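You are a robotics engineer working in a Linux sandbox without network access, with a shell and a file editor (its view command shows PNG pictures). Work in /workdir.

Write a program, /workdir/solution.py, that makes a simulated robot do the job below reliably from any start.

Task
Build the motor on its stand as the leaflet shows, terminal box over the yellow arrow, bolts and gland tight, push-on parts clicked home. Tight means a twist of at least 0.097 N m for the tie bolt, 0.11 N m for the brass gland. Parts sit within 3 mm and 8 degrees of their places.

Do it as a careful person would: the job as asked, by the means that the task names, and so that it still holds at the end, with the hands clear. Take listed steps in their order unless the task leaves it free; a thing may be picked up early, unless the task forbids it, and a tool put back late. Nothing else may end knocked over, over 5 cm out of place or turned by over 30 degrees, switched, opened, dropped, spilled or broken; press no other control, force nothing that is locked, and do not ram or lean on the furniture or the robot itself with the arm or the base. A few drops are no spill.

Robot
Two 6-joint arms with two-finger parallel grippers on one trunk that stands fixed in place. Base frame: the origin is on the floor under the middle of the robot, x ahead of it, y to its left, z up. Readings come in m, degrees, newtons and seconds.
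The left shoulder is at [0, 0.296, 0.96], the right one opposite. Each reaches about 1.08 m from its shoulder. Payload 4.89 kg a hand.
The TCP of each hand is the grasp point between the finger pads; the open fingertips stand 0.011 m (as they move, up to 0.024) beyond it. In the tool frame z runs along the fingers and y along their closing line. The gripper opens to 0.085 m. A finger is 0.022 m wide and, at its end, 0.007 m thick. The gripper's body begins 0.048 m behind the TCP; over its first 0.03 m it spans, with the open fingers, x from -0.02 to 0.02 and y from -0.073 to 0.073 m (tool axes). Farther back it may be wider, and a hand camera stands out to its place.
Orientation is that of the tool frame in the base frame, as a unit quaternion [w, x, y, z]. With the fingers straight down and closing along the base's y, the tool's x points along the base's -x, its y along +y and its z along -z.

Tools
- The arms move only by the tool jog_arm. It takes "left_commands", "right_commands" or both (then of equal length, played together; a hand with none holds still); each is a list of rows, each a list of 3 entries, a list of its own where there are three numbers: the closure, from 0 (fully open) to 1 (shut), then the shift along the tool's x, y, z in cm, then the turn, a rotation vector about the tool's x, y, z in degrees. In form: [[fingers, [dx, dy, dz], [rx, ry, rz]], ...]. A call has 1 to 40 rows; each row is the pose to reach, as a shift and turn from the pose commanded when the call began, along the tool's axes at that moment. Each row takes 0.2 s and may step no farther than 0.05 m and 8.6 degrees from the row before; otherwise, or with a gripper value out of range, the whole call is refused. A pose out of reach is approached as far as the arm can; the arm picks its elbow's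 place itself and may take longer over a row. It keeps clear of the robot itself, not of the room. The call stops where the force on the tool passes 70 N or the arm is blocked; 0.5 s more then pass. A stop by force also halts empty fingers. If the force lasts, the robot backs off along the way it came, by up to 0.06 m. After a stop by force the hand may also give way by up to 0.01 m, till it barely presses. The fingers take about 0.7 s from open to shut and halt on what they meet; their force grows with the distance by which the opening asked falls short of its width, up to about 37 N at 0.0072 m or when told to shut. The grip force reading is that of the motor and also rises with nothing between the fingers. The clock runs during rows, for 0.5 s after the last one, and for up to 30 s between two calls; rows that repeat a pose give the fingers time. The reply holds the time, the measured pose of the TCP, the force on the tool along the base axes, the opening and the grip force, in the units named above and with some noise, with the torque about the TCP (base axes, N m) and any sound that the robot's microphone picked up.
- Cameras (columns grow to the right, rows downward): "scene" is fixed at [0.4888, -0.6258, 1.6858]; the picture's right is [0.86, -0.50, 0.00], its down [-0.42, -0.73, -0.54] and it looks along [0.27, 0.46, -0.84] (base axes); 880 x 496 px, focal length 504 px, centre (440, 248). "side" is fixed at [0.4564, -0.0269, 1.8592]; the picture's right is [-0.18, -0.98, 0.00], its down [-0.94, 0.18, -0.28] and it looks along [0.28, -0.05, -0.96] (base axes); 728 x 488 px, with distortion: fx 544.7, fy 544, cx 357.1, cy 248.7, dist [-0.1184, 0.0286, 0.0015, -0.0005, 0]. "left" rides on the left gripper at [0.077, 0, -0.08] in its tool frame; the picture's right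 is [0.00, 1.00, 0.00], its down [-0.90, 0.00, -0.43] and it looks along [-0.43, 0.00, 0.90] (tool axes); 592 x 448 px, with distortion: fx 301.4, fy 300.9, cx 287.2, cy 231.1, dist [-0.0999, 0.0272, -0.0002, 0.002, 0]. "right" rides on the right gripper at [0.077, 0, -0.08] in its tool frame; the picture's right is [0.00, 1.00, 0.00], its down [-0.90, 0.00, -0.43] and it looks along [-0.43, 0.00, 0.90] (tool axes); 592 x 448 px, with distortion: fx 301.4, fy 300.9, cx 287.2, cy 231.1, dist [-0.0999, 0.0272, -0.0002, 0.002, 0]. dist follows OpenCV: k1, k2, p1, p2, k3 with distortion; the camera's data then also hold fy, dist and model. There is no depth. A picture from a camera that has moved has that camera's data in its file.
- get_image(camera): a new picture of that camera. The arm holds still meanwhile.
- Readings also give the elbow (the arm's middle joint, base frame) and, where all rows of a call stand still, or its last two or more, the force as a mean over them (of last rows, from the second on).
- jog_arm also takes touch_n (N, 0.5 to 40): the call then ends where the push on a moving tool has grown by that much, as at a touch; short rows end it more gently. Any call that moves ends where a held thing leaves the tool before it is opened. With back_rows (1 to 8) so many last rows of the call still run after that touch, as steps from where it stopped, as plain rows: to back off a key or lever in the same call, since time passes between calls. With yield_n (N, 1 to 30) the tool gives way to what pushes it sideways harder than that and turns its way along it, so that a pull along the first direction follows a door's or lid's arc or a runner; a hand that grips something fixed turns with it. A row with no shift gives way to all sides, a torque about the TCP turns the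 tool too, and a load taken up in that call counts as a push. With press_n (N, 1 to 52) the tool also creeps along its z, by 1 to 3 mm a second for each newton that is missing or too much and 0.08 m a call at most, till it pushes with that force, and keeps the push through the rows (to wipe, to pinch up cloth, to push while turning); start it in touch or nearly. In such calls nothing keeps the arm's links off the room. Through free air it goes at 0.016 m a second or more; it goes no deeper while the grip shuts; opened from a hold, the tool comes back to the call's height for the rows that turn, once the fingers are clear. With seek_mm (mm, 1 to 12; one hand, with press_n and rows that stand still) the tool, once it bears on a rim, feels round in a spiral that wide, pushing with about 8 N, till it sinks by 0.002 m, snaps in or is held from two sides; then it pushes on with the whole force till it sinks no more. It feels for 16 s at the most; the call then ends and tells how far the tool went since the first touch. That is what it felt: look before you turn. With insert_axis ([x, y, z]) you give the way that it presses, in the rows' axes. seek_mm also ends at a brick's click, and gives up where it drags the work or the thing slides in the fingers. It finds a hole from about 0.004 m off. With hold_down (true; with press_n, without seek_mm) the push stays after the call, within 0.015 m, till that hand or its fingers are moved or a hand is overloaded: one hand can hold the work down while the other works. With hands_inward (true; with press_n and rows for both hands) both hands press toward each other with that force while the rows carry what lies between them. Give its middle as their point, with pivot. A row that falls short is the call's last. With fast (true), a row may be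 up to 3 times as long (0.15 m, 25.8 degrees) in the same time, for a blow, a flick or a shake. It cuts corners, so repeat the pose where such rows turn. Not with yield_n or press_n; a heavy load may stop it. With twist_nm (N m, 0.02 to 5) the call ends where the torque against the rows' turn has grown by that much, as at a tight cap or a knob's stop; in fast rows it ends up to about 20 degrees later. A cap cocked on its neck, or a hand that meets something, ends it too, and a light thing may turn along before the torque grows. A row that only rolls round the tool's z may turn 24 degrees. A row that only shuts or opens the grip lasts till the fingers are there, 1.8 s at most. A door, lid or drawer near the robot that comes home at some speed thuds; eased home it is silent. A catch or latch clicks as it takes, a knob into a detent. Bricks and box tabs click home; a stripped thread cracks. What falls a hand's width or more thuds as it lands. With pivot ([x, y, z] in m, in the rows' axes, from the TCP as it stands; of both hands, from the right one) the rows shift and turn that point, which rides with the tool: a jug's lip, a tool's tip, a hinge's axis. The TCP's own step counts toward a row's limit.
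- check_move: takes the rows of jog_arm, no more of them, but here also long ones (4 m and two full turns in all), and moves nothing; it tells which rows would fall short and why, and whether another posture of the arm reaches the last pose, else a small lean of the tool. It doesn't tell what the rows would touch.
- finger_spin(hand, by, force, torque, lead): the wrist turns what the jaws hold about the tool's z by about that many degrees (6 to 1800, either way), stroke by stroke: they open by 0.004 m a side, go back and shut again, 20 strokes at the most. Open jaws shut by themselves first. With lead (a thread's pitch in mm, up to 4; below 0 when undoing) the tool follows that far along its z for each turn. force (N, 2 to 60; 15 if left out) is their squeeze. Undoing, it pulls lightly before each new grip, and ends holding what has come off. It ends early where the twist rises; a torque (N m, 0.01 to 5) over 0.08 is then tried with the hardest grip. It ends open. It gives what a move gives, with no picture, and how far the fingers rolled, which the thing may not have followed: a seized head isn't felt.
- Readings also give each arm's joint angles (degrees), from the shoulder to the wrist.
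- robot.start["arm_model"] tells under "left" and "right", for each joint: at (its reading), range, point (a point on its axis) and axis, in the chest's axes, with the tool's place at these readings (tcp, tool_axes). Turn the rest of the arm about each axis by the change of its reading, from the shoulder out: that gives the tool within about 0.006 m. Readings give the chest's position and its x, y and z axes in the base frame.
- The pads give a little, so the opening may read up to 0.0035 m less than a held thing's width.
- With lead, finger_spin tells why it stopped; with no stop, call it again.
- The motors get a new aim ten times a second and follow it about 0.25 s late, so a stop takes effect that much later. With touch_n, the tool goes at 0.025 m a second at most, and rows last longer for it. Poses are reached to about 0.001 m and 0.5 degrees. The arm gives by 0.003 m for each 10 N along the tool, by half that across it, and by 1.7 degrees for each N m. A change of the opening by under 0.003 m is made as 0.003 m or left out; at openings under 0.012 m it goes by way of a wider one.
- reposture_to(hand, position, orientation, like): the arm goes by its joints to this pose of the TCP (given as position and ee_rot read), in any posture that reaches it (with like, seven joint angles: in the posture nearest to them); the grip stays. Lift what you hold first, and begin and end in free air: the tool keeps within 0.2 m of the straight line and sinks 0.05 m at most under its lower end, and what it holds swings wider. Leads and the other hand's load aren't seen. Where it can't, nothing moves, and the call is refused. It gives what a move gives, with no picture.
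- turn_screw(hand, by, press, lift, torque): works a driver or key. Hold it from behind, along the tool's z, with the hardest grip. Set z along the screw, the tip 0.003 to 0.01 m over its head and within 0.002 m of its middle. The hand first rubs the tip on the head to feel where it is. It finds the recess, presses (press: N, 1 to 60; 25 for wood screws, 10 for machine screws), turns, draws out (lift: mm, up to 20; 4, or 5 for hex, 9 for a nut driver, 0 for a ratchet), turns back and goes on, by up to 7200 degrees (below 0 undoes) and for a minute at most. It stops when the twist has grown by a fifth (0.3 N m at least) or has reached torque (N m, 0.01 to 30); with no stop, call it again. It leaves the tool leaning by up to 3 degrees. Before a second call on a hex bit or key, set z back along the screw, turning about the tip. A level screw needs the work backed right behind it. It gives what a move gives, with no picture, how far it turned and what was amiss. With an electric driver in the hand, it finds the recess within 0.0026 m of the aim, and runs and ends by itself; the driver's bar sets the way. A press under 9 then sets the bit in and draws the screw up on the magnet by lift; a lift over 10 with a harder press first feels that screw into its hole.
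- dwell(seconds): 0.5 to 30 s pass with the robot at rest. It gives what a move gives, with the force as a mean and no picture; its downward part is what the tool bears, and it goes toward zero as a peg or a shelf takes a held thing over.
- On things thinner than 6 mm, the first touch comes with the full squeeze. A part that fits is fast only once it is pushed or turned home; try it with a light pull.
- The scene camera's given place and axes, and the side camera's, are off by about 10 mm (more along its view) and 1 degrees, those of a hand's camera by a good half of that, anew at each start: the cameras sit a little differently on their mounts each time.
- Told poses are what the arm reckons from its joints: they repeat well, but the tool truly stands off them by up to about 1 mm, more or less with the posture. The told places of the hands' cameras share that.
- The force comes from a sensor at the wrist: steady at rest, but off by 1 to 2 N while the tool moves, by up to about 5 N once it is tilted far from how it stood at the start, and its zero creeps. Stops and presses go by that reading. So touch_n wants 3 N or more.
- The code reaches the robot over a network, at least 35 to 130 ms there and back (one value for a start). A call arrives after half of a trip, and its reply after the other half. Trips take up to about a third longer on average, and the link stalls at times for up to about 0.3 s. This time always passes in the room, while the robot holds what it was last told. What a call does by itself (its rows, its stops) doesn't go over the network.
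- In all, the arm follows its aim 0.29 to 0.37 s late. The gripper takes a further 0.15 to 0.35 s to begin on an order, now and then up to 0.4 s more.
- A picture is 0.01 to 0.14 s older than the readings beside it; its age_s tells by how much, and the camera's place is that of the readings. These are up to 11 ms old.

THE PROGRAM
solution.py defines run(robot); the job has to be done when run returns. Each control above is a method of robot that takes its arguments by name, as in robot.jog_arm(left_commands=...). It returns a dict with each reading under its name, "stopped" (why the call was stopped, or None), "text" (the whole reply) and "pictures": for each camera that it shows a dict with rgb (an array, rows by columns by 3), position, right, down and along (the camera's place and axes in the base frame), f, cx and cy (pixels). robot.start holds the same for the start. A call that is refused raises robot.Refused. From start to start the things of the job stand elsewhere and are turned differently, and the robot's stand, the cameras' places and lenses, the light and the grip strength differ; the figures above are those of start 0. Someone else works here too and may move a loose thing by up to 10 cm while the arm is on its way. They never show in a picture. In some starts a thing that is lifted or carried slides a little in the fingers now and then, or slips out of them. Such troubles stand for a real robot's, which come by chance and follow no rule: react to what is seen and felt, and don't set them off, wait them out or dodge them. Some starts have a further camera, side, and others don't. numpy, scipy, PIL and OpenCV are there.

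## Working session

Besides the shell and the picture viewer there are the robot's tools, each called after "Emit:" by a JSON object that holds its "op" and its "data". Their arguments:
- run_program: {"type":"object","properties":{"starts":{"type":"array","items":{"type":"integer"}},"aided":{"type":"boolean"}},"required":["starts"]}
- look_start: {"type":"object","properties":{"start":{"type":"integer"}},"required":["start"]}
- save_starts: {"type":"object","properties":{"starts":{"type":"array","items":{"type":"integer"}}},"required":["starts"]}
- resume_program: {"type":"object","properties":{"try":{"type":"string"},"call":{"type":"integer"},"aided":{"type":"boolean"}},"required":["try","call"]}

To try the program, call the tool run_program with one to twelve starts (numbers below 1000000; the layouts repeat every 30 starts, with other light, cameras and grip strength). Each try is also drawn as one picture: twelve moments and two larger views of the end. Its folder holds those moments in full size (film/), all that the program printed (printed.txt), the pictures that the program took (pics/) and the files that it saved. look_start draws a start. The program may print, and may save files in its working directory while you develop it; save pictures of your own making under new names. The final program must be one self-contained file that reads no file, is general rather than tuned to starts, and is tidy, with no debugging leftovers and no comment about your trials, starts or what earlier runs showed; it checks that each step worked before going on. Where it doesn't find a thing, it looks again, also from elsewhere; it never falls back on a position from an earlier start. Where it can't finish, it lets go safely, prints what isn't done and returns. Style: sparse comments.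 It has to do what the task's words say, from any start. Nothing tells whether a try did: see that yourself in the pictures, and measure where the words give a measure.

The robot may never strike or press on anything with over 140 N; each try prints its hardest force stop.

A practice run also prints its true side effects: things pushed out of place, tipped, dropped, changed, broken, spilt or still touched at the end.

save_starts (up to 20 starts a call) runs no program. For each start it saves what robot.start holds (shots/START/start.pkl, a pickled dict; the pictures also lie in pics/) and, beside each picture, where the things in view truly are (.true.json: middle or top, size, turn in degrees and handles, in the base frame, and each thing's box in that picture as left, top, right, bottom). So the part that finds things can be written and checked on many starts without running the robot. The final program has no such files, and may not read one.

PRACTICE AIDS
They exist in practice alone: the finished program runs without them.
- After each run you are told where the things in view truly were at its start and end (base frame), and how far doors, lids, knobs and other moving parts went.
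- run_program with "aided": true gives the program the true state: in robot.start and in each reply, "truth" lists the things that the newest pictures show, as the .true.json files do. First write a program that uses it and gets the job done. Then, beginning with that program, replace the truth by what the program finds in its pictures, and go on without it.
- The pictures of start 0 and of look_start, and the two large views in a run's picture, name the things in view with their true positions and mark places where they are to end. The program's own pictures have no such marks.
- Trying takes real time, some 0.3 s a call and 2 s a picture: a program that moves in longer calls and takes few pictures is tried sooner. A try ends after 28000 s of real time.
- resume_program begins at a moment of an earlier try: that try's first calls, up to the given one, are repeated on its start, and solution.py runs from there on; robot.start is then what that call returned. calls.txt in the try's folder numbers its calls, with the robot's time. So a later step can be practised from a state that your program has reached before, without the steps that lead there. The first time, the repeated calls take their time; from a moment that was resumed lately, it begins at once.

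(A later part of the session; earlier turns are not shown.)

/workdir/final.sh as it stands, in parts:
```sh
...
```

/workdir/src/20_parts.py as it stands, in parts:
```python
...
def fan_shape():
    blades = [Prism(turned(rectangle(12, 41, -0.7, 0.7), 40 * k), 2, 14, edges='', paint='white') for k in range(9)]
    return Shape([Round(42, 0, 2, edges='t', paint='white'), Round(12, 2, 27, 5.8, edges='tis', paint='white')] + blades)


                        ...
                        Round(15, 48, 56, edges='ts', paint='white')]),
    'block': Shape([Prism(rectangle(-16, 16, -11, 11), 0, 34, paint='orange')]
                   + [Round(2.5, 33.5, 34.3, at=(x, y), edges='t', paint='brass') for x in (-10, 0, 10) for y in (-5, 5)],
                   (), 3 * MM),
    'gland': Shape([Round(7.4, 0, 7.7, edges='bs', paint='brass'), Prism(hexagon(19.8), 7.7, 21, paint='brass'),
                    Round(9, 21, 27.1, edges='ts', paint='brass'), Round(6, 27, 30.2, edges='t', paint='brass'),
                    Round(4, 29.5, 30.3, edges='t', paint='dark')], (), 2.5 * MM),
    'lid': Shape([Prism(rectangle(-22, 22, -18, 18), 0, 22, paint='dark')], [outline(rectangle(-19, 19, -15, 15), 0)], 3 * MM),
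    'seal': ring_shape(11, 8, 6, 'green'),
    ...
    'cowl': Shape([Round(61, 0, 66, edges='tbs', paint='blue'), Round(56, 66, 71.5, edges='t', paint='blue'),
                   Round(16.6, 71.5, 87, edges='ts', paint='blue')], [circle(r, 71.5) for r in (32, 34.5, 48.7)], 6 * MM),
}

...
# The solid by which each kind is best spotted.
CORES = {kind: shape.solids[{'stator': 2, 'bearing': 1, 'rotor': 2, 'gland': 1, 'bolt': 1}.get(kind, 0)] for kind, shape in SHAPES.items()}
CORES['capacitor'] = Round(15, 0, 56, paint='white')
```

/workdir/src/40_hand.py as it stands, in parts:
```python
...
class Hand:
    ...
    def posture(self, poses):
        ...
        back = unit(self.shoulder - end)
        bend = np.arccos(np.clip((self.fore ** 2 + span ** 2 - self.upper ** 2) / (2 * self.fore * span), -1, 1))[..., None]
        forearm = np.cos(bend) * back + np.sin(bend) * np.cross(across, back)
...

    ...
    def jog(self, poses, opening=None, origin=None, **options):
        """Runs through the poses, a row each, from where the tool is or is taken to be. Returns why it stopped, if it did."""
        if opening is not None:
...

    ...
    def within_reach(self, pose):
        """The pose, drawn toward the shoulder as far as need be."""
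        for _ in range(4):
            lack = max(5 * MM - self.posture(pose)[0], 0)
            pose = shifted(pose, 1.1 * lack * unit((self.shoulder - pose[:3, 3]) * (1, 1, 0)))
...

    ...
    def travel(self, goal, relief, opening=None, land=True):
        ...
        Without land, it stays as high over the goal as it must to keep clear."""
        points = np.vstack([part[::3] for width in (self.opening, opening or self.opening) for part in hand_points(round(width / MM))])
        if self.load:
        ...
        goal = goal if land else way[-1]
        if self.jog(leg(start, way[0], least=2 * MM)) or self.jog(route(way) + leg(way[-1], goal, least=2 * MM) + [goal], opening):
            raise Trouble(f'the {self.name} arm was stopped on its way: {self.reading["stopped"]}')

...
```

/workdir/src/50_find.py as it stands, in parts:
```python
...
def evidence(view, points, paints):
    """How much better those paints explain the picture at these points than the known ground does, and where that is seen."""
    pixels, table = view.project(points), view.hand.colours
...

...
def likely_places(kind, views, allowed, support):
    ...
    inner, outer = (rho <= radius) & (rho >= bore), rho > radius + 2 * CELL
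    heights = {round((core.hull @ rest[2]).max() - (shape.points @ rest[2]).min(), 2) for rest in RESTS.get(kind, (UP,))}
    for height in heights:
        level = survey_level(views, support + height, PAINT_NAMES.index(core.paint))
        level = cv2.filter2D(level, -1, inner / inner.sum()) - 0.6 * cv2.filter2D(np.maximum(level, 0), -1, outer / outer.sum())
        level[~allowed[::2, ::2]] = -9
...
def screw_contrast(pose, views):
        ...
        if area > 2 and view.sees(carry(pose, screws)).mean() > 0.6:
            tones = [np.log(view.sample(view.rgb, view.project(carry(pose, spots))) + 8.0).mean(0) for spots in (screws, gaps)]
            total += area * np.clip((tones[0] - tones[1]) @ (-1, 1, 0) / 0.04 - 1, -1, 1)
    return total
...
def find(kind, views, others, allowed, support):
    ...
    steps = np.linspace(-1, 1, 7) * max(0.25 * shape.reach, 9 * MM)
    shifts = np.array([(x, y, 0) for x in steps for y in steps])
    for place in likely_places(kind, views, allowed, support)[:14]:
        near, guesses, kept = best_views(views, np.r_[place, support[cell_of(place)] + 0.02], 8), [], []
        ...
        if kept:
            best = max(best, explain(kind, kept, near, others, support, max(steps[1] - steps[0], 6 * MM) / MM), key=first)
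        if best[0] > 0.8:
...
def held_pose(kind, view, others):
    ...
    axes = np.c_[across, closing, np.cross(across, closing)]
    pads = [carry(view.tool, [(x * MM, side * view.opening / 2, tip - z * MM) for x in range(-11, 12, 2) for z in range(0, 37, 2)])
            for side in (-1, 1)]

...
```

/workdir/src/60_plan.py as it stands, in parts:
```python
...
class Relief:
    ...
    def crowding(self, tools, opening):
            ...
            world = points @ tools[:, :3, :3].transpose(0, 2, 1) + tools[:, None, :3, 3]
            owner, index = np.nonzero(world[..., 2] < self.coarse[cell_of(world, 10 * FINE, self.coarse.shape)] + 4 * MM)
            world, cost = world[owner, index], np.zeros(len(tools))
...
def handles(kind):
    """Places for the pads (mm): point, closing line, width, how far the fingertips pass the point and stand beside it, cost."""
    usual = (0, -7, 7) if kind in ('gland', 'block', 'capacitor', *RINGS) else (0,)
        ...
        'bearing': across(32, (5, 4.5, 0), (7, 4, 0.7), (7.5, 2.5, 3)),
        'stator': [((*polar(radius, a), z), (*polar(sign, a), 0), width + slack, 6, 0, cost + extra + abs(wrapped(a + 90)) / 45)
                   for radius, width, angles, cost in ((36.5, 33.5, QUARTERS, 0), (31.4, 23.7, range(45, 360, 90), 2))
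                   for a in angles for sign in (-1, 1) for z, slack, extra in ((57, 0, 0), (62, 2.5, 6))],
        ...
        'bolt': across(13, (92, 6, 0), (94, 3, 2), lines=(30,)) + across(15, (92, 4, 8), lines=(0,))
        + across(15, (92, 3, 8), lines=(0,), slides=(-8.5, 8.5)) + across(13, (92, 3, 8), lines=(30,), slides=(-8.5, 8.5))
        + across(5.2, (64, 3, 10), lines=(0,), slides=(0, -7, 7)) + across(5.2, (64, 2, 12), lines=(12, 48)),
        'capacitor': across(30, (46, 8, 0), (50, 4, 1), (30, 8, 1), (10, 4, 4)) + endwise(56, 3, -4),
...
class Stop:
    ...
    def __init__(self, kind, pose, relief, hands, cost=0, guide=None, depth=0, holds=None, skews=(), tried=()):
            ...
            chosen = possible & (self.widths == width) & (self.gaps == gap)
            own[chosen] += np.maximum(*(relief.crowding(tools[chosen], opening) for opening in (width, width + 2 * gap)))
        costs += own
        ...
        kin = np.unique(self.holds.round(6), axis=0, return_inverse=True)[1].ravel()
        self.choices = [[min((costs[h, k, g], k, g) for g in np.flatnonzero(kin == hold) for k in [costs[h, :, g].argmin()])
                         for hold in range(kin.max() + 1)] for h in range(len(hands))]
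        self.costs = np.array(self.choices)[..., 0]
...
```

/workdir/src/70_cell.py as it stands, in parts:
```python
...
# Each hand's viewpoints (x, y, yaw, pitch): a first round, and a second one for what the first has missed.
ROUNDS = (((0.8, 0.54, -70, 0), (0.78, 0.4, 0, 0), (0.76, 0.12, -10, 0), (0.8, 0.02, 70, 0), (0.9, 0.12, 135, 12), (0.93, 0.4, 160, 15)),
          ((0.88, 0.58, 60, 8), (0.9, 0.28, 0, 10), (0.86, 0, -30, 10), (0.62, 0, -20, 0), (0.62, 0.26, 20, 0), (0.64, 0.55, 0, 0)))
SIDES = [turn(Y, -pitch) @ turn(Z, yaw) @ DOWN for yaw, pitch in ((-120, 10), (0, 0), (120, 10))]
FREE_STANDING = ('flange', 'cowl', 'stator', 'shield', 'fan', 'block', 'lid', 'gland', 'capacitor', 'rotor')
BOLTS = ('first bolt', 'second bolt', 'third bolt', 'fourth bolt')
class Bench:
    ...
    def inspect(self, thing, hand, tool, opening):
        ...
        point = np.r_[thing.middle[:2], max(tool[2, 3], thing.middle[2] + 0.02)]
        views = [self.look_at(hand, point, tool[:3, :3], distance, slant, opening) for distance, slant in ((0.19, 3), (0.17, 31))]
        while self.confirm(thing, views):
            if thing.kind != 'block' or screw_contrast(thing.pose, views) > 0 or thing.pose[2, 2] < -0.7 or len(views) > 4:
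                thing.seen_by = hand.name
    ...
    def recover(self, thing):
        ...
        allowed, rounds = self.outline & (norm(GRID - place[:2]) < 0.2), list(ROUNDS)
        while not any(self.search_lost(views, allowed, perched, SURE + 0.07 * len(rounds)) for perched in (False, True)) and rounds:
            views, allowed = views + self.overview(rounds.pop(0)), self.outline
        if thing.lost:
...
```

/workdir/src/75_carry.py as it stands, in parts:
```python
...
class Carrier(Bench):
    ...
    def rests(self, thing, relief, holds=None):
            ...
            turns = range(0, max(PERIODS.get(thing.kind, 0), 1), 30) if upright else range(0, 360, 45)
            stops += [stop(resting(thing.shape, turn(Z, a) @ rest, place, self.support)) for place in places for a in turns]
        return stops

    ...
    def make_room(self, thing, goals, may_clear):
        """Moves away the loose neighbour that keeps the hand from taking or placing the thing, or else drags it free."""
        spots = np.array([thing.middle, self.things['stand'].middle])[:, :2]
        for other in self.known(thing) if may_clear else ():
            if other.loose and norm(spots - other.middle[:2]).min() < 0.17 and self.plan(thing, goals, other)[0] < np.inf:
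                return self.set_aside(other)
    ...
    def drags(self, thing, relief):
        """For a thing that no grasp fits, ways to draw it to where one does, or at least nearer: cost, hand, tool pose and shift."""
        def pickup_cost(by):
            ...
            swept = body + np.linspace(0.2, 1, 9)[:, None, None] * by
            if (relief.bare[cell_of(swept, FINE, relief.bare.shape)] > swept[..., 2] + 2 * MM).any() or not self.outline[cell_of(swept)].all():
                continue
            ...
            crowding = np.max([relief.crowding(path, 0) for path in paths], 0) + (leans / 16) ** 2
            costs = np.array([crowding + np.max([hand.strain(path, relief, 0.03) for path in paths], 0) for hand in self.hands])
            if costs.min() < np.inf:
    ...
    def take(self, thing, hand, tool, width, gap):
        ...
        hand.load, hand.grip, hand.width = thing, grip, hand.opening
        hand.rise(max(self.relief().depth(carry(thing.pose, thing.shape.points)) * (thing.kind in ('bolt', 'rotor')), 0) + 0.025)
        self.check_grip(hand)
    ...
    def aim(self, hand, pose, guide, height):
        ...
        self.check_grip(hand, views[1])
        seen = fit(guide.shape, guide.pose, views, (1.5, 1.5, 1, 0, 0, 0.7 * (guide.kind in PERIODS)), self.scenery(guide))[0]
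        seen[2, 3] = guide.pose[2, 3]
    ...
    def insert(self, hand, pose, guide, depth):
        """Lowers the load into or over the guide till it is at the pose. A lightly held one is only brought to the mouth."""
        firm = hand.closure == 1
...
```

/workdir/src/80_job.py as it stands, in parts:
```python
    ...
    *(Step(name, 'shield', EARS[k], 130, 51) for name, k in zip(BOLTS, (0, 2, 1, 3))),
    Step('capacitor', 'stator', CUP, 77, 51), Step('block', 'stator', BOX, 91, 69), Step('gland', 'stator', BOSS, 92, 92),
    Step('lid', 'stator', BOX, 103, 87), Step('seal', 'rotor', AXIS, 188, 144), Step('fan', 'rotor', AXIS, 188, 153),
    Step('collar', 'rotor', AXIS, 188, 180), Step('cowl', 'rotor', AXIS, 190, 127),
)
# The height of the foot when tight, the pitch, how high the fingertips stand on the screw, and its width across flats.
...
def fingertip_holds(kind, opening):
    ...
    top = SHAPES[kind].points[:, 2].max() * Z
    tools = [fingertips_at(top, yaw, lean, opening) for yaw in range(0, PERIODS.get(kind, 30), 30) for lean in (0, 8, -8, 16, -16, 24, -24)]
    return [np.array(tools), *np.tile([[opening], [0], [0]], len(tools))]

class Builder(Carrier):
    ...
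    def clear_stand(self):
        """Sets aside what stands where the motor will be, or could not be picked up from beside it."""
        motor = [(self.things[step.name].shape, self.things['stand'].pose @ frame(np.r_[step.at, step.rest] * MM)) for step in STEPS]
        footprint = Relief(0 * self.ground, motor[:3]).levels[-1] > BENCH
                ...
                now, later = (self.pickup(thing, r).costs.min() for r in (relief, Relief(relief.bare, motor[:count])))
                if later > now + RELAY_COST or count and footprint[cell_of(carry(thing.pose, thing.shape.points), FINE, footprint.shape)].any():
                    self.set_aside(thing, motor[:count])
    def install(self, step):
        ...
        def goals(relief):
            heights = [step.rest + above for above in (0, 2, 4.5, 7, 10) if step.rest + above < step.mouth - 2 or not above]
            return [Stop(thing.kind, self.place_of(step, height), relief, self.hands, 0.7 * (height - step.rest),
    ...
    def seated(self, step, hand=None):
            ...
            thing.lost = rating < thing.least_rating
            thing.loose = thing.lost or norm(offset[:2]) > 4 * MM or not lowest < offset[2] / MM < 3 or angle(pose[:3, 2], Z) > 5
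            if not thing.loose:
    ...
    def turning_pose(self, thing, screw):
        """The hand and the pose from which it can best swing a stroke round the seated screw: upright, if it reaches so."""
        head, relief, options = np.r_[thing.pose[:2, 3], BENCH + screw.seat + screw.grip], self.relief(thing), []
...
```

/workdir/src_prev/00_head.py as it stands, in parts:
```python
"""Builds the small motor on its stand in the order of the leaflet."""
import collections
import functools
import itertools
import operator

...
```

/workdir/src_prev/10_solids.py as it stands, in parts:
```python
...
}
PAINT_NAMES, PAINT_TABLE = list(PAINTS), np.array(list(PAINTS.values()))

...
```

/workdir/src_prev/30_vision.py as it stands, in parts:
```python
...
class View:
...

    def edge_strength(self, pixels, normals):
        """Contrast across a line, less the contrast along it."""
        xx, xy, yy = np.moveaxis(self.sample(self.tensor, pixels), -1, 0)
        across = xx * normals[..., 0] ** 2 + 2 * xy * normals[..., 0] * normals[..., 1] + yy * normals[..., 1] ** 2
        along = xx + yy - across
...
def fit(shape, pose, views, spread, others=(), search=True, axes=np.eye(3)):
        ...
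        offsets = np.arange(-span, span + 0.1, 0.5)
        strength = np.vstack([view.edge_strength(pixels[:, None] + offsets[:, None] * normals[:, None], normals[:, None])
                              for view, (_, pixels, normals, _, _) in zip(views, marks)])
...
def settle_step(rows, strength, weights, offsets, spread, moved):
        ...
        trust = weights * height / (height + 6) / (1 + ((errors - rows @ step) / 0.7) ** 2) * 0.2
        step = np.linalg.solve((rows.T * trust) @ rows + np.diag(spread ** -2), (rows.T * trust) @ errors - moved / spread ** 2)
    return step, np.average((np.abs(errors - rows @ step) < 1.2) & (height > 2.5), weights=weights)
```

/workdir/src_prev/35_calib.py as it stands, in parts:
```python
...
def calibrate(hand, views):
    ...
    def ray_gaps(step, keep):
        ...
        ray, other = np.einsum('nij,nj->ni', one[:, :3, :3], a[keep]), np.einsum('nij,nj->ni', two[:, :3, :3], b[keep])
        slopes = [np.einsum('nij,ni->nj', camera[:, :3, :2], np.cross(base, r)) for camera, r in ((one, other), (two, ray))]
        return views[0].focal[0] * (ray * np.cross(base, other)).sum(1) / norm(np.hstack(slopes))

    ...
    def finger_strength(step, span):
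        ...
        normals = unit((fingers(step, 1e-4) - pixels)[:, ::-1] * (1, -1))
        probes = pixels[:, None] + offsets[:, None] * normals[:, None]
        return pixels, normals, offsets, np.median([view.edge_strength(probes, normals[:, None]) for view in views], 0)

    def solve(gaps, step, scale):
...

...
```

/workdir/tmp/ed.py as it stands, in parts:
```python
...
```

```bash
cd /workdir; rm -rf src_prev; cp -r src src_prev; python - <<'E'
exec(open('/workdir/tmp/ed.py').read())
edit('00',('''"""Builds the small motor on its stand in the order of the leaflet."""''','''"""Builds the small motor on its stand in the order of the leaflet.

The hands' cameras are calibrated and the parts are found by fitting solid models of them to pictures. Each part is then
carried to its place, by way of the bench where it needs another grip, felt in, checked, and tightened or pushed home.
"""'''))
edit('10',("PAINT_NAMES, PAINT_TABLE = list(PAINTS), np.array(list(PAINTS.values()))","PAINT_NAMES = list(PAINTS)"))
edit('20',("""    return Shape([Round(42, 0, 2, edges='t', paint='white'), Round(12, 2, 27, 5.8, edges='tis', paint='white')] + blades)""",
"""    hub = Round(12, 2, 27, 5.8, edges='tis', paint='white')
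    return Shape([Round(42, 0, 2, edges='t', paint='white'), hub, *blades])"""),
("""    'block': Shape([Prism(rectangle(-16, 16, -11, 11), 0, 34, paint='orange')]
                   + [Round(2.5, 33.5, 34.3, at=(x, y), edges='t', paint='brass') for x in (-10, 0, 10) for y in (-5, 5)],
                   (), 3 * MM),
""","""    'block': Shape(
        [Prism(rectangle(-16, 16, -11, 11), 0, 34, paint='orange')]
        + [Round(2.5, 33.5, 34.3, at=(x, y), edges='t', paint='brass') for x in (-10, 0, 10) for y in (-5, 5)],
        (), 3 * MM),
"""),
("""paint='dark')], [outline(rectangle(-19, 19, -15, 15), 0)], 3 * MM),""","""paint='dark')],
                 [outline(rectangle(-19, 19, -15, 15), 0)], 3 * MM),"""),
("""paint='blue')], [circle(r, 71.5) for r in (32, 34.5, 48.7)], 6 * MM),""","""paint='blue')],
                  [circle(r, 71.5) for r in (32, 34.5, 48.7)], 6 * MM),"""),
(""".get(kind, 0)] for kind, shape in SHAPES.items()}""",""".get(kind, 0)]
         for kind, shape in SHAPES.items()}"""))
edit('30',("""    def edge_strength(self, pixels, normals):
        \"\"\"Contrast across a line, less the contrast along it.\"\"\"
        xx, xy, yy = np.moveaxis(self.sample(self.tensor, pixels), -1, 0)
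""","""    def edge_strength(self, pixels, normals, offsets):
        \"\"\"Contrast across a line, less the contrast along it, at those offsets from each pixel along its normal.\"\"\"
        normals = normals[:, None]
        xx, xy, yy = np.moveaxis(self.sample(self.tensor, pixels[:, None] + offsets[:, None] * normals), -1, 0)
"""),
("view.edge_strength(pixels[:, None] + offsets[:, None] * normals[:, None], normals[:, None])","view.edge_strength(pixels, normals, offsets)"),
("""        step = np.linalg.solve((rows.T * trust) @ rows + np.diag(spread ** -2), (rows.T * trust) @ errors - moved / spread ** 2)""",
"""        weighted = rows.T * trust
        step = np.linalg.solve(weighted @ rows + np.diag(spread ** -2), weighted @ errors - moved / spread ** 2)"""))
edit('35',("""np.cross(base, r)) for camera, r in ((one, other), (two, ray))]""","""np.cross(base, r))
                  for camera, r in ((one, other), (two, ray))]"""),
("""        probes = pixels[:, None] + offsets[:, None] * normals[:, None]
        return pixels, normals, offsets, np.median([view.edge_strength(probes, normals[:, None]) for view in views], 0)""",
"""        return pixels, normals, offsets, np.median([view.edge_strength(pixels, normals, offsets) for view in views], 0)"""),
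("""step, loss='cauchy', f_scale=scale, x_scale=MM).x""","""step,
                             loss='cauchy', f_scale=scale, x_scale=MM).x"""),
("""(((fingers(s) - pixels) * normals).sum(1) - errors)], step, 0.4)""","""(((fingers(s) - pixels) * normals).sum(1) - errors)],
                     step, 0.4)"""))
edit('40',("""        bend = np.arccos(np.clip((self.fore ** 2 + span ** 2 - self.upper ** 2) / (2 * self.fore * span), -1, 1))[..., None]""",
"""        cosine = (self.fore ** 2 + span ** 2 - self.upper ** 2) / (2 * self.fore * span)
        bend = np.arccos(np.clip(cosine, -1, 1))[..., None]"""),
("Runs through the poses, a row each, from where the tool is or is taken to be. Returns why it stopped, if it did.","Runs through the poses, a row each, from the tool's pose or from origin. Returns why it stopped, if so."),
("""        points = np.vstack([part[::3] for width in (self.opening, opening or self.opening) for part in hand_points(round(width / MM))])""",
"""        widths = (self.opening, opening or self.opening)
        points = np.vstack([part[::3] for width in widths for part in hand_points(round(width / MM))])"""),
("""        if self.jog(leg(start, way[0], least=2 * MM)) or self.jog(route(way) + leg(way[-1], goal, least=2 * MM) + [goal], opening):""",
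"""        up, down = leg(start, way[0], least=2 * MM), leg(way[-1], goal, least=2 * MM)
        if self.jog(up) or self.jog(route(way) + down + [goal], opening):"""),
("""        for _ in range(4):
            self.jog(leg(self.pose, shifted(goal, away), 10 * MM) + [shifted(goal, share * away) for share in (1, 0.6, 0.2, 0, 0)])""",
"""        approach = [shifted(goal, share * away) for share in (1, 0.6, 0.2, 0, 0)]
        for _ in range(4):
            self.jog(leg(self.pose, approach[0], 10 * MM) + approach)"""))
edit('50',("How much better those paints explain the picture at these points than the known ground does, and where that is seen.","How much better those paints explain the picture at these points than the ground does, and which are seen."),
("""    heights = {round((core.hull @ rest[2]).max() - (shape.points @ rest[2]).min(), 2) for rest in RESTS.get(kind, (UP,))}
    for height in heights:""","""    ups = [rest[2] for rest in RESTS.get(kind, (UP,))]
    for height in {round((core.hull @ up).max() - (shape.points @ up).min(), 2) for up in ups}:"""),
("""        level = cv2.filter2D(level, -1, inner / inner.sum()) - 0.6 * cv2.filter2D(np.maximum(level, 0), -1, outer / outer.sum())""",
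"""        around = cv2.filter2D(np.maximum(level, 0), -1, outer / outer.sum())
        level = cv2.filter2D(level, -1, inner / inner.sum()) - 0.6 * around"""),
(""" + 8.0).mean(0) for spots in (screws, gaps)]""",""" + 8.0).mean(0)
                     for spots in (screws, gaps)]"""),
("""    shifts = np.array([(x, y, 0) for x in steps for y in steps])
""","""    shifts, slide = np.array([(x, y, 0) for x in steps for y in steps]), max(steps[1] - steps[0], 6 * MM) / MM
"""),("others, support, max(steps[1] - steps[0], 6 * MM) / MM), key=first)","others, support, slide), key=first)"),
("""    pads = [carry(view.tool, [(x * MM, side * view.opening / 2, tip - z * MM) for x in range(-11, 12, 2) for z in range(0, 37, 2)])
            for side in (-1, 1)]""","""    face = np.array([(x, 0, -z) for x in range(-11, 12, 2) for z in range(0, 37, 2)]) * MM
    pads = [carry(view.tool, face + (0, side * view.opening / 2, tip)) for side in (-1, 1)]"""))
edit('60',("""            owner, index = np.nonzero(world[..., 2] < self.coarse[cell_of(world, 10 * FINE, self.coarse.shape)] + 4 * MM)""",
"""            under = self.coarse[cell_of(world, 10 * FINE, self.coarse.shape)]
            owner, index = np.nonzero(world[..., 2] < under + 4 * MM)"""),
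("Places for the pads (mm): point, closing line, width, how far the fingertips pass the point and stand beside it, cost.","Places for the pads (mm): point, closing line, width, how far the tips pass and stand beside the point, cost."),
("""width + slack, 6, 0, cost + extra + abs(wrapped(a + 90)) / 45)""","""width + slack, 6, 0,
                    cost + extra + abs(wrapped(a + 90)) / 45)"""),
("""slides=(-8.5, 8.5)) + across(13, (92, 3, 8), lines=(30,), slides=(-8.5, 8.5))""","""slides=(-8.5, 8.5))
        + across(13, (92, 3, 8), lines=(30,), slides=(-8.5, 8.5))"""),
("""            own[chosen] += np.maximum(*(relief.crowding(tools[chosen], opening) for opening in (width, width + 2 * gap)))""",
"""            own[chosen] += np.maximum(*(relief.crowding(tools[chosen], width + slack) for slack in (0, 2 * gap)))"""),
("""        self.choices = [[min((costs[h, k, g], k, g) for g in np.flatnonzero(kin == hold) for k in [costs[h, :, g].argmin()])
                         for hold in range(kin.max() + 1)] for h in range(len(hands))]""",
"""        self.choices = [[min((table[:, g].min(), table[:, g].argmin(), g) for g in np.flatnonzero(kin == hold))
                         for hold in range(kin.max() + 1)] for table in costs]"""))
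edit('70',("""ROUNDS = (((0.8, 0.54, -70, 0), (0.78, 0.4, 0, 0), (0.76, 0.12, -10, 0), (0.8, 0.02, 70, 0), (0.9, 0.12, 135, 12), (0.93, 0.4, 160, 15)),
          ((0.88, 0.58, 60, 8), (0.9, 0.28, 0, 10), (0.86, 0, -30, 10), (0.62, 0, -20, 0), (0.62, 0.26, 20, 0), (0.64, 0.55, 0, 0)))""",
"""ROUNDS = (((0.8, 0.54, -70, 0), (0.78, 0.4, 0, 0), (0.76, 0.12, -10, 0),
           (0.8, 0.02, 70, 0), (0.9, 0.12, 135, 12), (0.93, 0.4, 160, 15)),
          ((0.88, 0.58, 60, 8), (0.9, 0.28, 0, 10), (0.86, 0, -30, 10),
           (0.62, 0, -20, 0), (0.62, 0.26, 20, 0), (0.64, 0.55, 0, 0)))"""),
("""        views = [self.look_at(hand, point, tool[:3, :3], distance, slant, opening) for distance, slant in ((0.19, 3), (0.17, 31))]""",
"""        views = [self.look_at(hand, point, tool[:3, :3], *shot, opening) for shot in ((0.19, 3), (0.17, 31))]"""),
("""            if thing.kind != 'block' or screw_contrast(thing.pose, views) > 0 or thing.pose[2, 2] < -0.7 or len(views) > 4:""",
"""            top_unsure = thing.kind == 'block' and thing.pose[2, 2] >= -0.7 and screw_contrast(thing.pose, views) <= 0
            if not top_unsure or len(views) > 4:"""),
("""        while not any(self.search_lost(views, allowed, perched, SURE + 0.07 * len(rounds)) for perched in (False, True)) and rounds:""",
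"""        while not any(self.search_lost(views, allowed, perched, SURE + 0.07 * len(rounds))
                      for perched in (False, True)) and rounds:"""))
edit('75',("""place, self.support)) for place in places for a in turns]""","""place, self.support))
                      for place in places for a in turns]"""),
("Moves away the loose neighbour that keeps the hand from taking or placing the thing, or else drags it free.","Moves away the neighbour that keeps the hand from taking or placing the thing, or else drags it free."),
("""            if other.loose and norm(spots - other.middle[:2]).min() < 0.17 and self.plan(thing, goals, other)[0] < np.inf:""",
"""            near = norm(spots - other.middle[:2]).min() < 0.17
            if other.loose and near and self.plan(thing, goals, other)[0] < np.inf:"""),
("For a thing that no grasp fits, ways to draw it to where one does, or at least nearer: cost, hand, tool pose and shift.","Ways to draw a thing that no grasp fits toward a place where one does: cost, hand, tool pose and shift."),
("""            if (relief.bare[cell_of(swept, FINE, relief.bare.shape)] > swept[..., 2] + 2 * MM).any() or not self.outline[cell_of(swept)].all():""",
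"""            blocked = (relief.bare[cell_of(swept, FINE, relief.bare.shape)] > swept[..., 2] + 2 * MM).any()
            if blocked or not self.outline[cell_of(swept)].all():"""),
("""            costs = np.array([crowding + np.max([hand.strain(path, relief, 0.03) for path in paths], 0) for hand in self.hands])""",
"""            costs = crowding + np.max([[hand.strain(path, relief, 0.03) for path in paths] for hand in self.hands], 1)"""),
("""        hand.rise(max(self.relief().depth(carry(thing.pose, thing.shape.points)) * (thing.kind in ('bolt', 'rotor')), 0) + 0.025)""",
"""        sunk = self.relief().depth(carry(thing.pose, thing.shape.points)) if thing.kind in ('bolt', 'rotor') else 0
        hand.rise(max(sunk, 0) + 0.025)"""),
("""        seen = fit(guide.shape, guide.pose, views, (1.5, 1.5, 1, 0, 0, 0.7 * (guide.kind in PERIODS)), self.scenery(guide))[0]""",
"""        spread = (1.5, 1.5, 1, 0, 0, 0.7 * (guide.kind in PERIODS))
        seen = fit(guide.shape, guide.pose, views, spread, self.scenery(guide))[0]"""),
("Lowers the load into or over the guide till it is at the pose. A lightly held one is only brought to the mouth.","Lowers the load into or over the guide, down to the pose. A lightly held one is only brought to the mouth."))
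edit('80',("""Step('block', 'stator', BOX, 91, 69), Step('gland', 'stator', BOSS, 92, 92),
    Step('lid', 'stator', BOX, 103, 87), Step('seal', 'rotor', AXIS, 188, 144), Step('fan', 'rotor', AXIS, 188, 153),
""","""Step('block', 'stator', BOX, 91, 69),
    Step('gland', 'stator', BOSS, 92, 92), Step('lid', 'stator', BOX, 103, 87),
    Step('seal', 'rotor', AXIS, 188, 144), Step('fan', 'rotor', AXIS, 188, 153),
"""),
("""lean, opening) for yaw in range(0, PERIODS.get(kind, 30), 30)""","""lean, opening)
             for yaw in range(0, PERIODS.get(kind, 30), 30)"""),
("""        motor = [(self.things[step.name].shape, self.things['stand'].pose @ frame(np.r_[step.at, step.rest] * MM)) for step in STEPS]""",
"""        stand = self.things['stand'].pose
        motor = [(self.things[step.name].shape, stand @ frame(np.r_[step.at, step.rest] * MM)) for step in STEPS]"""),
("""                if later > now + RELAY_COST or count and footprint[cell_of(carry(thing.pose, thing.shape.points), FINE, footprint.shape)].any():""",
"""                in_the_way = footprint[cell_of(carry(thing.pose, thing.shape.points), FINE, footprint.shape)].any()
                if later > now + RELAY_COST or count and in_the_way:"""),
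("""            heights = [step.rest + above for above in (0, 2, 4.5, 7, 10) if step.rest + above < step.mouth - 2 or not above]""",
"""            heights = [step.rest] + [step.rest + up for up in (2, 4.5, 7, 10) if step.rest + up < step.mouth - 2]"""),
("""            thing.loose = thing.lost or norm(offset[:2]) > 4 * MM or not lowest < offset[2] / MM < 3 or angle(pose[:3, 2], Z) > 5""",
"""            in_place = norm(offset[:2]) <= 4 * MM and lowest < offset[2] / MM < 3 and angle(pose[:3, 2], Z) <= 5
            thing.loose = thing.lost or not in_place"""),
("""        stop = Stop(thing.kind, shifted(thing.pose, 2 * MM * Z), self.relief(thing), self.hands, holds=fingertip_holds(thing.kind, opening))""",
"""        holds = fingertip_holds(thing.kind, opening)
        stop = Stop(thing.kind, shifted(thing.pose, 2 * MM * Z), self.relief(thing), self.hands, holds=holds)"""),
("The hand and the pose from which it can best swing a stroke round the seated screw: upright, if it reaches so.","The hand and the pose from which it can best swing a stroke round the screw: upright, if it reaches so."))
E
./final.sh; python tmp/lint.py; grep -n edge_strength src/*.py; cat tmp/p3.py | head -40; cat tmp/f2.py
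```

```text
2003 solution.py
unused eye in contours
src/30_vision.py:107:    def edge_strength(self, pixels, normals, offsets):
src/30_vision.py:144:        strength = np.vstack([view.edge_strength(pixels, normals, offsets)
src/35_calib.py:53:        return pixels, normals, offsets, np.median([view.edge_strength(pixels, normals, offsets) for view in views], 0)
exec(open('tmp/lab.py').read())
class Dry(Builder):
    def inspect(self,thing,hand,tool,opening): thing.seen_by=hand.name
    def recover(self,thing): raise Trouble('lost '+thing.name)
    def plan(self,thing,goals,*w):
        r=super().plan(thing,goals,*w); self.last=r; return r
    def take(self,thing,hand,tool,width,gap):
        hand.load,hand.grip=thing,inverse(tool)@thing.pose; thing.seen_by=None
        self.line+=f' {thing.name.split()[0][:5]}:{hand.name[0]}{self.last[0]:.0f}/{angle(tool[:3,2],-Z):.0f}'
    def deliver(self,hand,stop,pose,opening):
        self.line+=f'>{angle((pose@inverse(hand.grip))[:3,2],-Z):.0f}'+(f'+{stop.cost/0.7:.0f}' if 0<stop.cost<7.5 else '' if stop.cost==0 else 'R')
        hand.load.pose=pose; hand.load=None
    def seated(self,step,hand=None):
        t=self.things[step.name]
        if hand: t.pose=shifted(t.pose,(self.place_of(step,step.rest)[2,3]-t.pose[2,3])*Z); t.loose=False
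        return bool(hand)
    def push_home(self,step,opening=None):
        opening=PUSH_FITS[step.name] if opening is None else 0
        thing=self.things[step.name]
        stop = Stop(thing.kind, shifted(thing.pose, 2 * MM * Z), self.relief(thing), self.hands, holds=fingertip_holds(thing.kind, opening))
        self.line+=f'(p{stop.costs.min():.0f})'
    def tighten(self,thing,screw):
        hand,tool=self.turning_pose(thing,screw); self.line+=f'(s{hand.name[0]}{angle(tool[:3,2],-Z):.0f}c{self.spun:.0f})'
        thing.pose[2,3]=BENCH+screw.seat
        self.push_home(thing,0)
def note(*a,**k):
    if a[0]=='spin': Dry.spun=a[3]
def dry(n):
    t0=time.time()
    f=sorted(glob.glob(f'/workdir/runs/*_start{n}/survey.pkl'))[-1]
    bot=Bot(); bot.start=pickle.load(open(f,'rb'))['start']
    b=Dry(bot); found=pickle.load(open(f'tmp/found{n}.pk','rb'))
    c=f'tmp/map{n}.pk'
    if not os.path.exists(c): pickle.dump(bench_map(survey(n)[1]),open(c,'wb'))
    outline,backdrop=pickle.load(open(c,'rb')); b.outline=outline&~backdrop
    slope = cv2.distanceTransform(backdrop.astype(np.uint8), cv2.DIST_L2, 3) * CELL * 2
    b.ground = (BENCH + backdrop * np.minimum(0.05 + slope, 0.29)).astype(np.float32).repeat(2, 0).repeat(2, 1)
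    for k,p in found.items():
        name={'bearing#':'second bearing',**{f'bolt#{i}':x for i,x in enumerate(BOLTS)}}.get(k,k)
        b.things[name]=t=Thing(name,tidied(name.split()[-1],p,b.support) if name in FREE_STANDING else p)
exec(open('/workdir/tmp/lab.py').read())
cv2.setNumThreads(1)
def note(*a,**k):
    global last
    if a[0]=='search': last=a[2:]
def fake(r):
    b=object.__new__(Builder); d=np.load(r['run']+'/big.npz'); b.ground,b.support,b.outline=d['ground'],d['support'],d['outline']
    st=pickle.load(open(sorted(glob.glob(r['run']+'/state*.pkl'))[0],'rb')); b.hands=[]
    for h in st['hands']:
        o=object.__new__(Hand); o.__dict__.update(h); o.load=None; b.hands.append(o)
    b.things={n:Thing(n,p) for n,p in r['things'].items()}
    for n,t in b.things.items():
        if norm(t.pose[:2,3]-b.things['stand'].pose[:2,3])<0.1 and t.pose[2,3]>BENCH+0.011 and t.pose[2,2]>0.99: t.loose=False
    b.things[r['name']]=t=Thing(r['name'],r['before'],True)
    return b,t
def one(a):
    run,i=a; r=records(run)[i]; b,t=fake(r); views=rviews(r); t0=time.time()
    allowed=b.outline&(norm(GRID-t.middle[:2])<0.2) if len(views)<=3 else b.outline
    s=f"{run[-3:]} {i} {r['name']} n{len(views)} old {r['rest'][0]:.2f}"
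    for perched in (False,True):
        ok=b.search(t,views,allowed,perched); s+=f' | {last[1]:.2f}'
        if ok:
            T=rtruth(dict(r,pose=t.pose)); s+=f" at {(t.middle/MM).round()} tilt {angle(t.pose[:3,2],Z):.0f}"+(f" err {norm(t.middle-T['centre'])/MM:.0f}" if T else '')
            pickle.dump(t.pose,open(f'/workdir/tmp/f2_{run[-3:]}_{i}.pk','wb')); break
    return s+f' {time.time()-t0:.0f}s'
if __name__=='__main__':
    jobs=[]
    for run in sorted(glob.glob(f'/workdir/runs/{sys.argv[1]}_*')):
        run=run.split('/')[-1]; count=collections.Counter()
        for i,r in enumerate(records(run)):
            if r['tag']=='search' and r['call']>60 and not (run.endswith('153') and i>100):
                count[r['name'],len(r['views'])]+=1
                if count[r['name'],len(r['views'])]<=1: jobs.append((run,i))
    import multiprocessing as mp
    with mp.Pool(2) as P:
        for s in P.imap(one,jobs): print(s,flush=True)
```

```bash
cd /workdir; grep -h -o 'heard: .*' runs/03[34]_*/log.txt | sort | uniq -c; ls tmp/*.png | head -50; ls; grep -il leaflet dev/*.py tmp/*.py; ls runs | head -30; cat dev/e1.py
```

```text
     72 heard: snap
      8 heard: thud
tmp/a.png
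tmp/a1.png
tmp/a2.png
tmp/b.png
tmp/c.png
tmp/gland.png
tmp/lid.png
tmp/o0.png
tmp/o1.png
tmp/sheet0.png
tmp/sheet1.png
tmp/sheet2.png
tmp/sheet3.png
tmp/stator.png
__pycache__
build.sh
dev
final.sh
lg.sh
nt.sh
pics
runs
shots
solution.py
src
src_old
src_prev
start0
tmp
tr.sh
003_start0
004_start20
005_start13
006_start0
006_start1
007_start0
007_start1
007_start11
007_start16
007_start19
007_start22
007_start24
007_start25
007_start3
007_start6
007_start8
007_start9
008_start25
009_start25
010_start25
011_start25
012_start25
013_start17
014_start17
015_start17
016_start17
017_start17
018_start17
019_start17
020_start17
def run(robot):
    b=Bot(robot); L=b.L
    R=down(0,38.5)
    c0=np.array([1.06,0,0.727]); up=np.array([0.437,0,0.9]); n=np.array([-0.9,0,0.437])
    r=L.move([0.75,0.08,1.08],R); print(r['text']); print(r.keys())
    def look(y,h,dist):
        cam=c0+up*h+n*dist+np.array([0,y,0])
        tcp=cam-R@np.array([0.077,0,-0.08])
        r=L.move(tcp,R); print(tcp, L.p, r['stopped'])
        r=robot.get_image(camera='left'); print(r.keys())
    look(0.08,0.2,0.33)
    for h in (0.25,0.17):
        for y in (0.2,0.08,-0.05):
            look(y,h,0.16)
```

```bash
cd /workdir; ls runs/003_start0/pics/*.png; python tmp/pics.py 003_start0 1 2 3 4 5 6 7
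```

```text
runs/003_start0/pics/000_left.png
runs/003_start0/pics/000_right.png
runs/003_start0/pics/000_scene.png
runs/003_start0/pics/000_side.png
runs/003_start0/pics/003_left.png
runs/003_start0/pics/006_left.png
runs/003_start0/pics/008_left.png
runs/003_start0/pics/010_left.png
runs/003_start0/pics/012_left.png
runs/003_start0/pics/014_left.png
runs/003_start0/pics/017_left.png
003_left.png 006_left.png 008_left.png 010_left.png 012_left.png 014_left.png 017_left.png 
```

View /workdir/tmp/a.png

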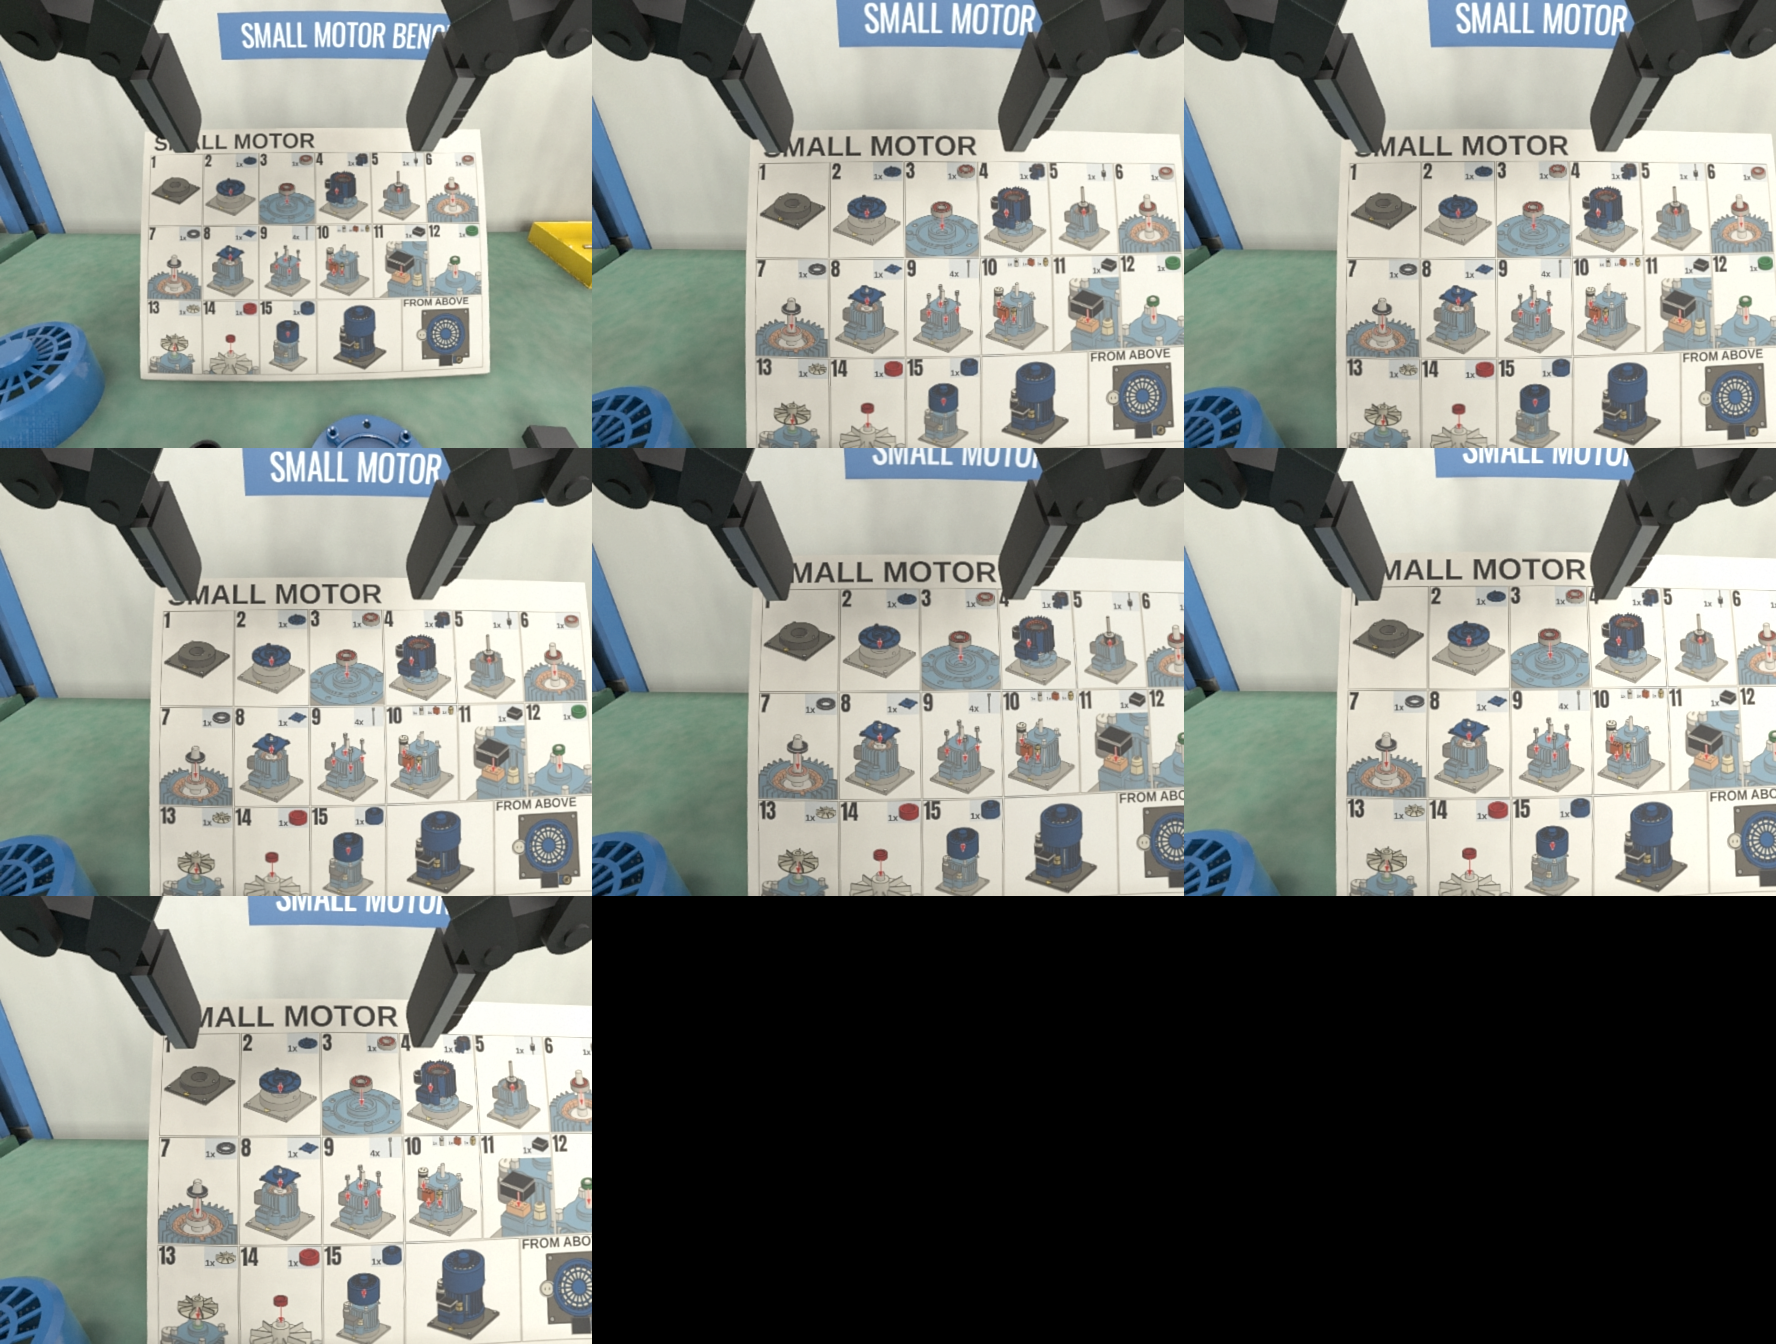

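```bash
cd /workdir; for d in runs/0[012]*; do [ -f $d/log.txt ] && { n=$(grep -c -E "'press_n': (2[5-9]|[345][0-9])" $d/log.txt); [ $n -gt 0 ] && echo "$d $n $(grep -E "'press_n': (2[5-9]|[345][0-9])" $d/log.txt | sed -E "s/.*'press_n': ([0-9]+).* p \[ *[-0-9.]+ +[-0-9.]+ +([0-9.]+) *\](.*heard: (\w+))?.*/\1@\2\4/" | tr '\n' ' ' | cut -c1-400)"; }; done | head -24; grep -n -i -E "push|click" src_old/*.py | head -20
```

```text
runs/013_start17 4 25@790.5 25@803.4 25@861.5 25@922.9 
runs/019_start17 3 25@843.9 25@900.1 25@867.4 
runs/021_start9 8 30@800. 30@851.3 30@884.4 30@901.5 30@914.3 30@936.8 30@962.4snap 45@962.3 
runs/024_start17 14 36@803.7 46@803.6 36@807. 46@807. 36@882.1 46@882.2 36@886.7 46@886.6 36@893.2 46@893.2 36@855.9 46@855.9 36@851.8 46@851.7 
runs/024_start2 10 36@804.7 46@804.6 36@808.1 46@808.1 36@883.1 46@883.1 36@887.6 46@887.5 36@894.1 46@894.1 
runs/026_start11 10 36@857.6 46@857.5 36@901. 46@900.9 36@928. 46@928.2 36@935.6 46@935.6 36@963.3 46@963.2 
runs/027_start120 4 34@857.7snap 34@929.2snap 34@935.7snap 34@963.3snap 
runs/027_start122 4 34@857.3snap 34@928.7snap 34@936.8snap 34@963.9snap 
runs/027_start125 4 34@857.4snap 34@927.9snap 34@935.5snap 34@961.8snap 
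runs/027_start126 4 34@857.8snap 34@928.4snap 34@936.2snap 34@963.7snap 
runs/027_start135 1 34@857.2snap 
runs/027_start139 4 34@857.3snap 34@928.9snap 34@935.4snap 34@962.8snap 
runs/027_start144 4 34@858.snap 34@929.3snap 34@936.1snap 34@963.7snap 
runs/027_start149 4 34@857.7snap 34@927.9snap 34@933.8snap 34@963.5snap 
runs/028_start151 4 34@856.7snap 34@927.2snap 34@937.1 34@962.5snap 
runs/028_start153 1 34@927.8snap 
runs/028_start154 4 34@857.4 34@928.8snap 34@935.5snap 34@962.9snap 
runs/028_start157 4 34@857.7snap 34@927.8snap 34@934.9snap 34@963.1snap 
runs/028_start158 3 34@927.9snap 34@935.7snap 34@963.3snap 
runs/028_start162 3 34@857.6snap 34@928.snap 34@963.2snap 
runs/028_start163 3 34@857.3snap 34@935.5snap 34@963.1snap 
runs/029_start159 10 34@862.2 46@861.8 34@928.1snap 34@937.9 46@937.3 34@936. 46@935.8 34@935.4 46@934.9 34@963.3snap 
runs/029_start168 2 34@858.snap 34@936.3snap 
runs/029_start171 3 34@858.snap 34@929.snap 34@963.1snap 
```

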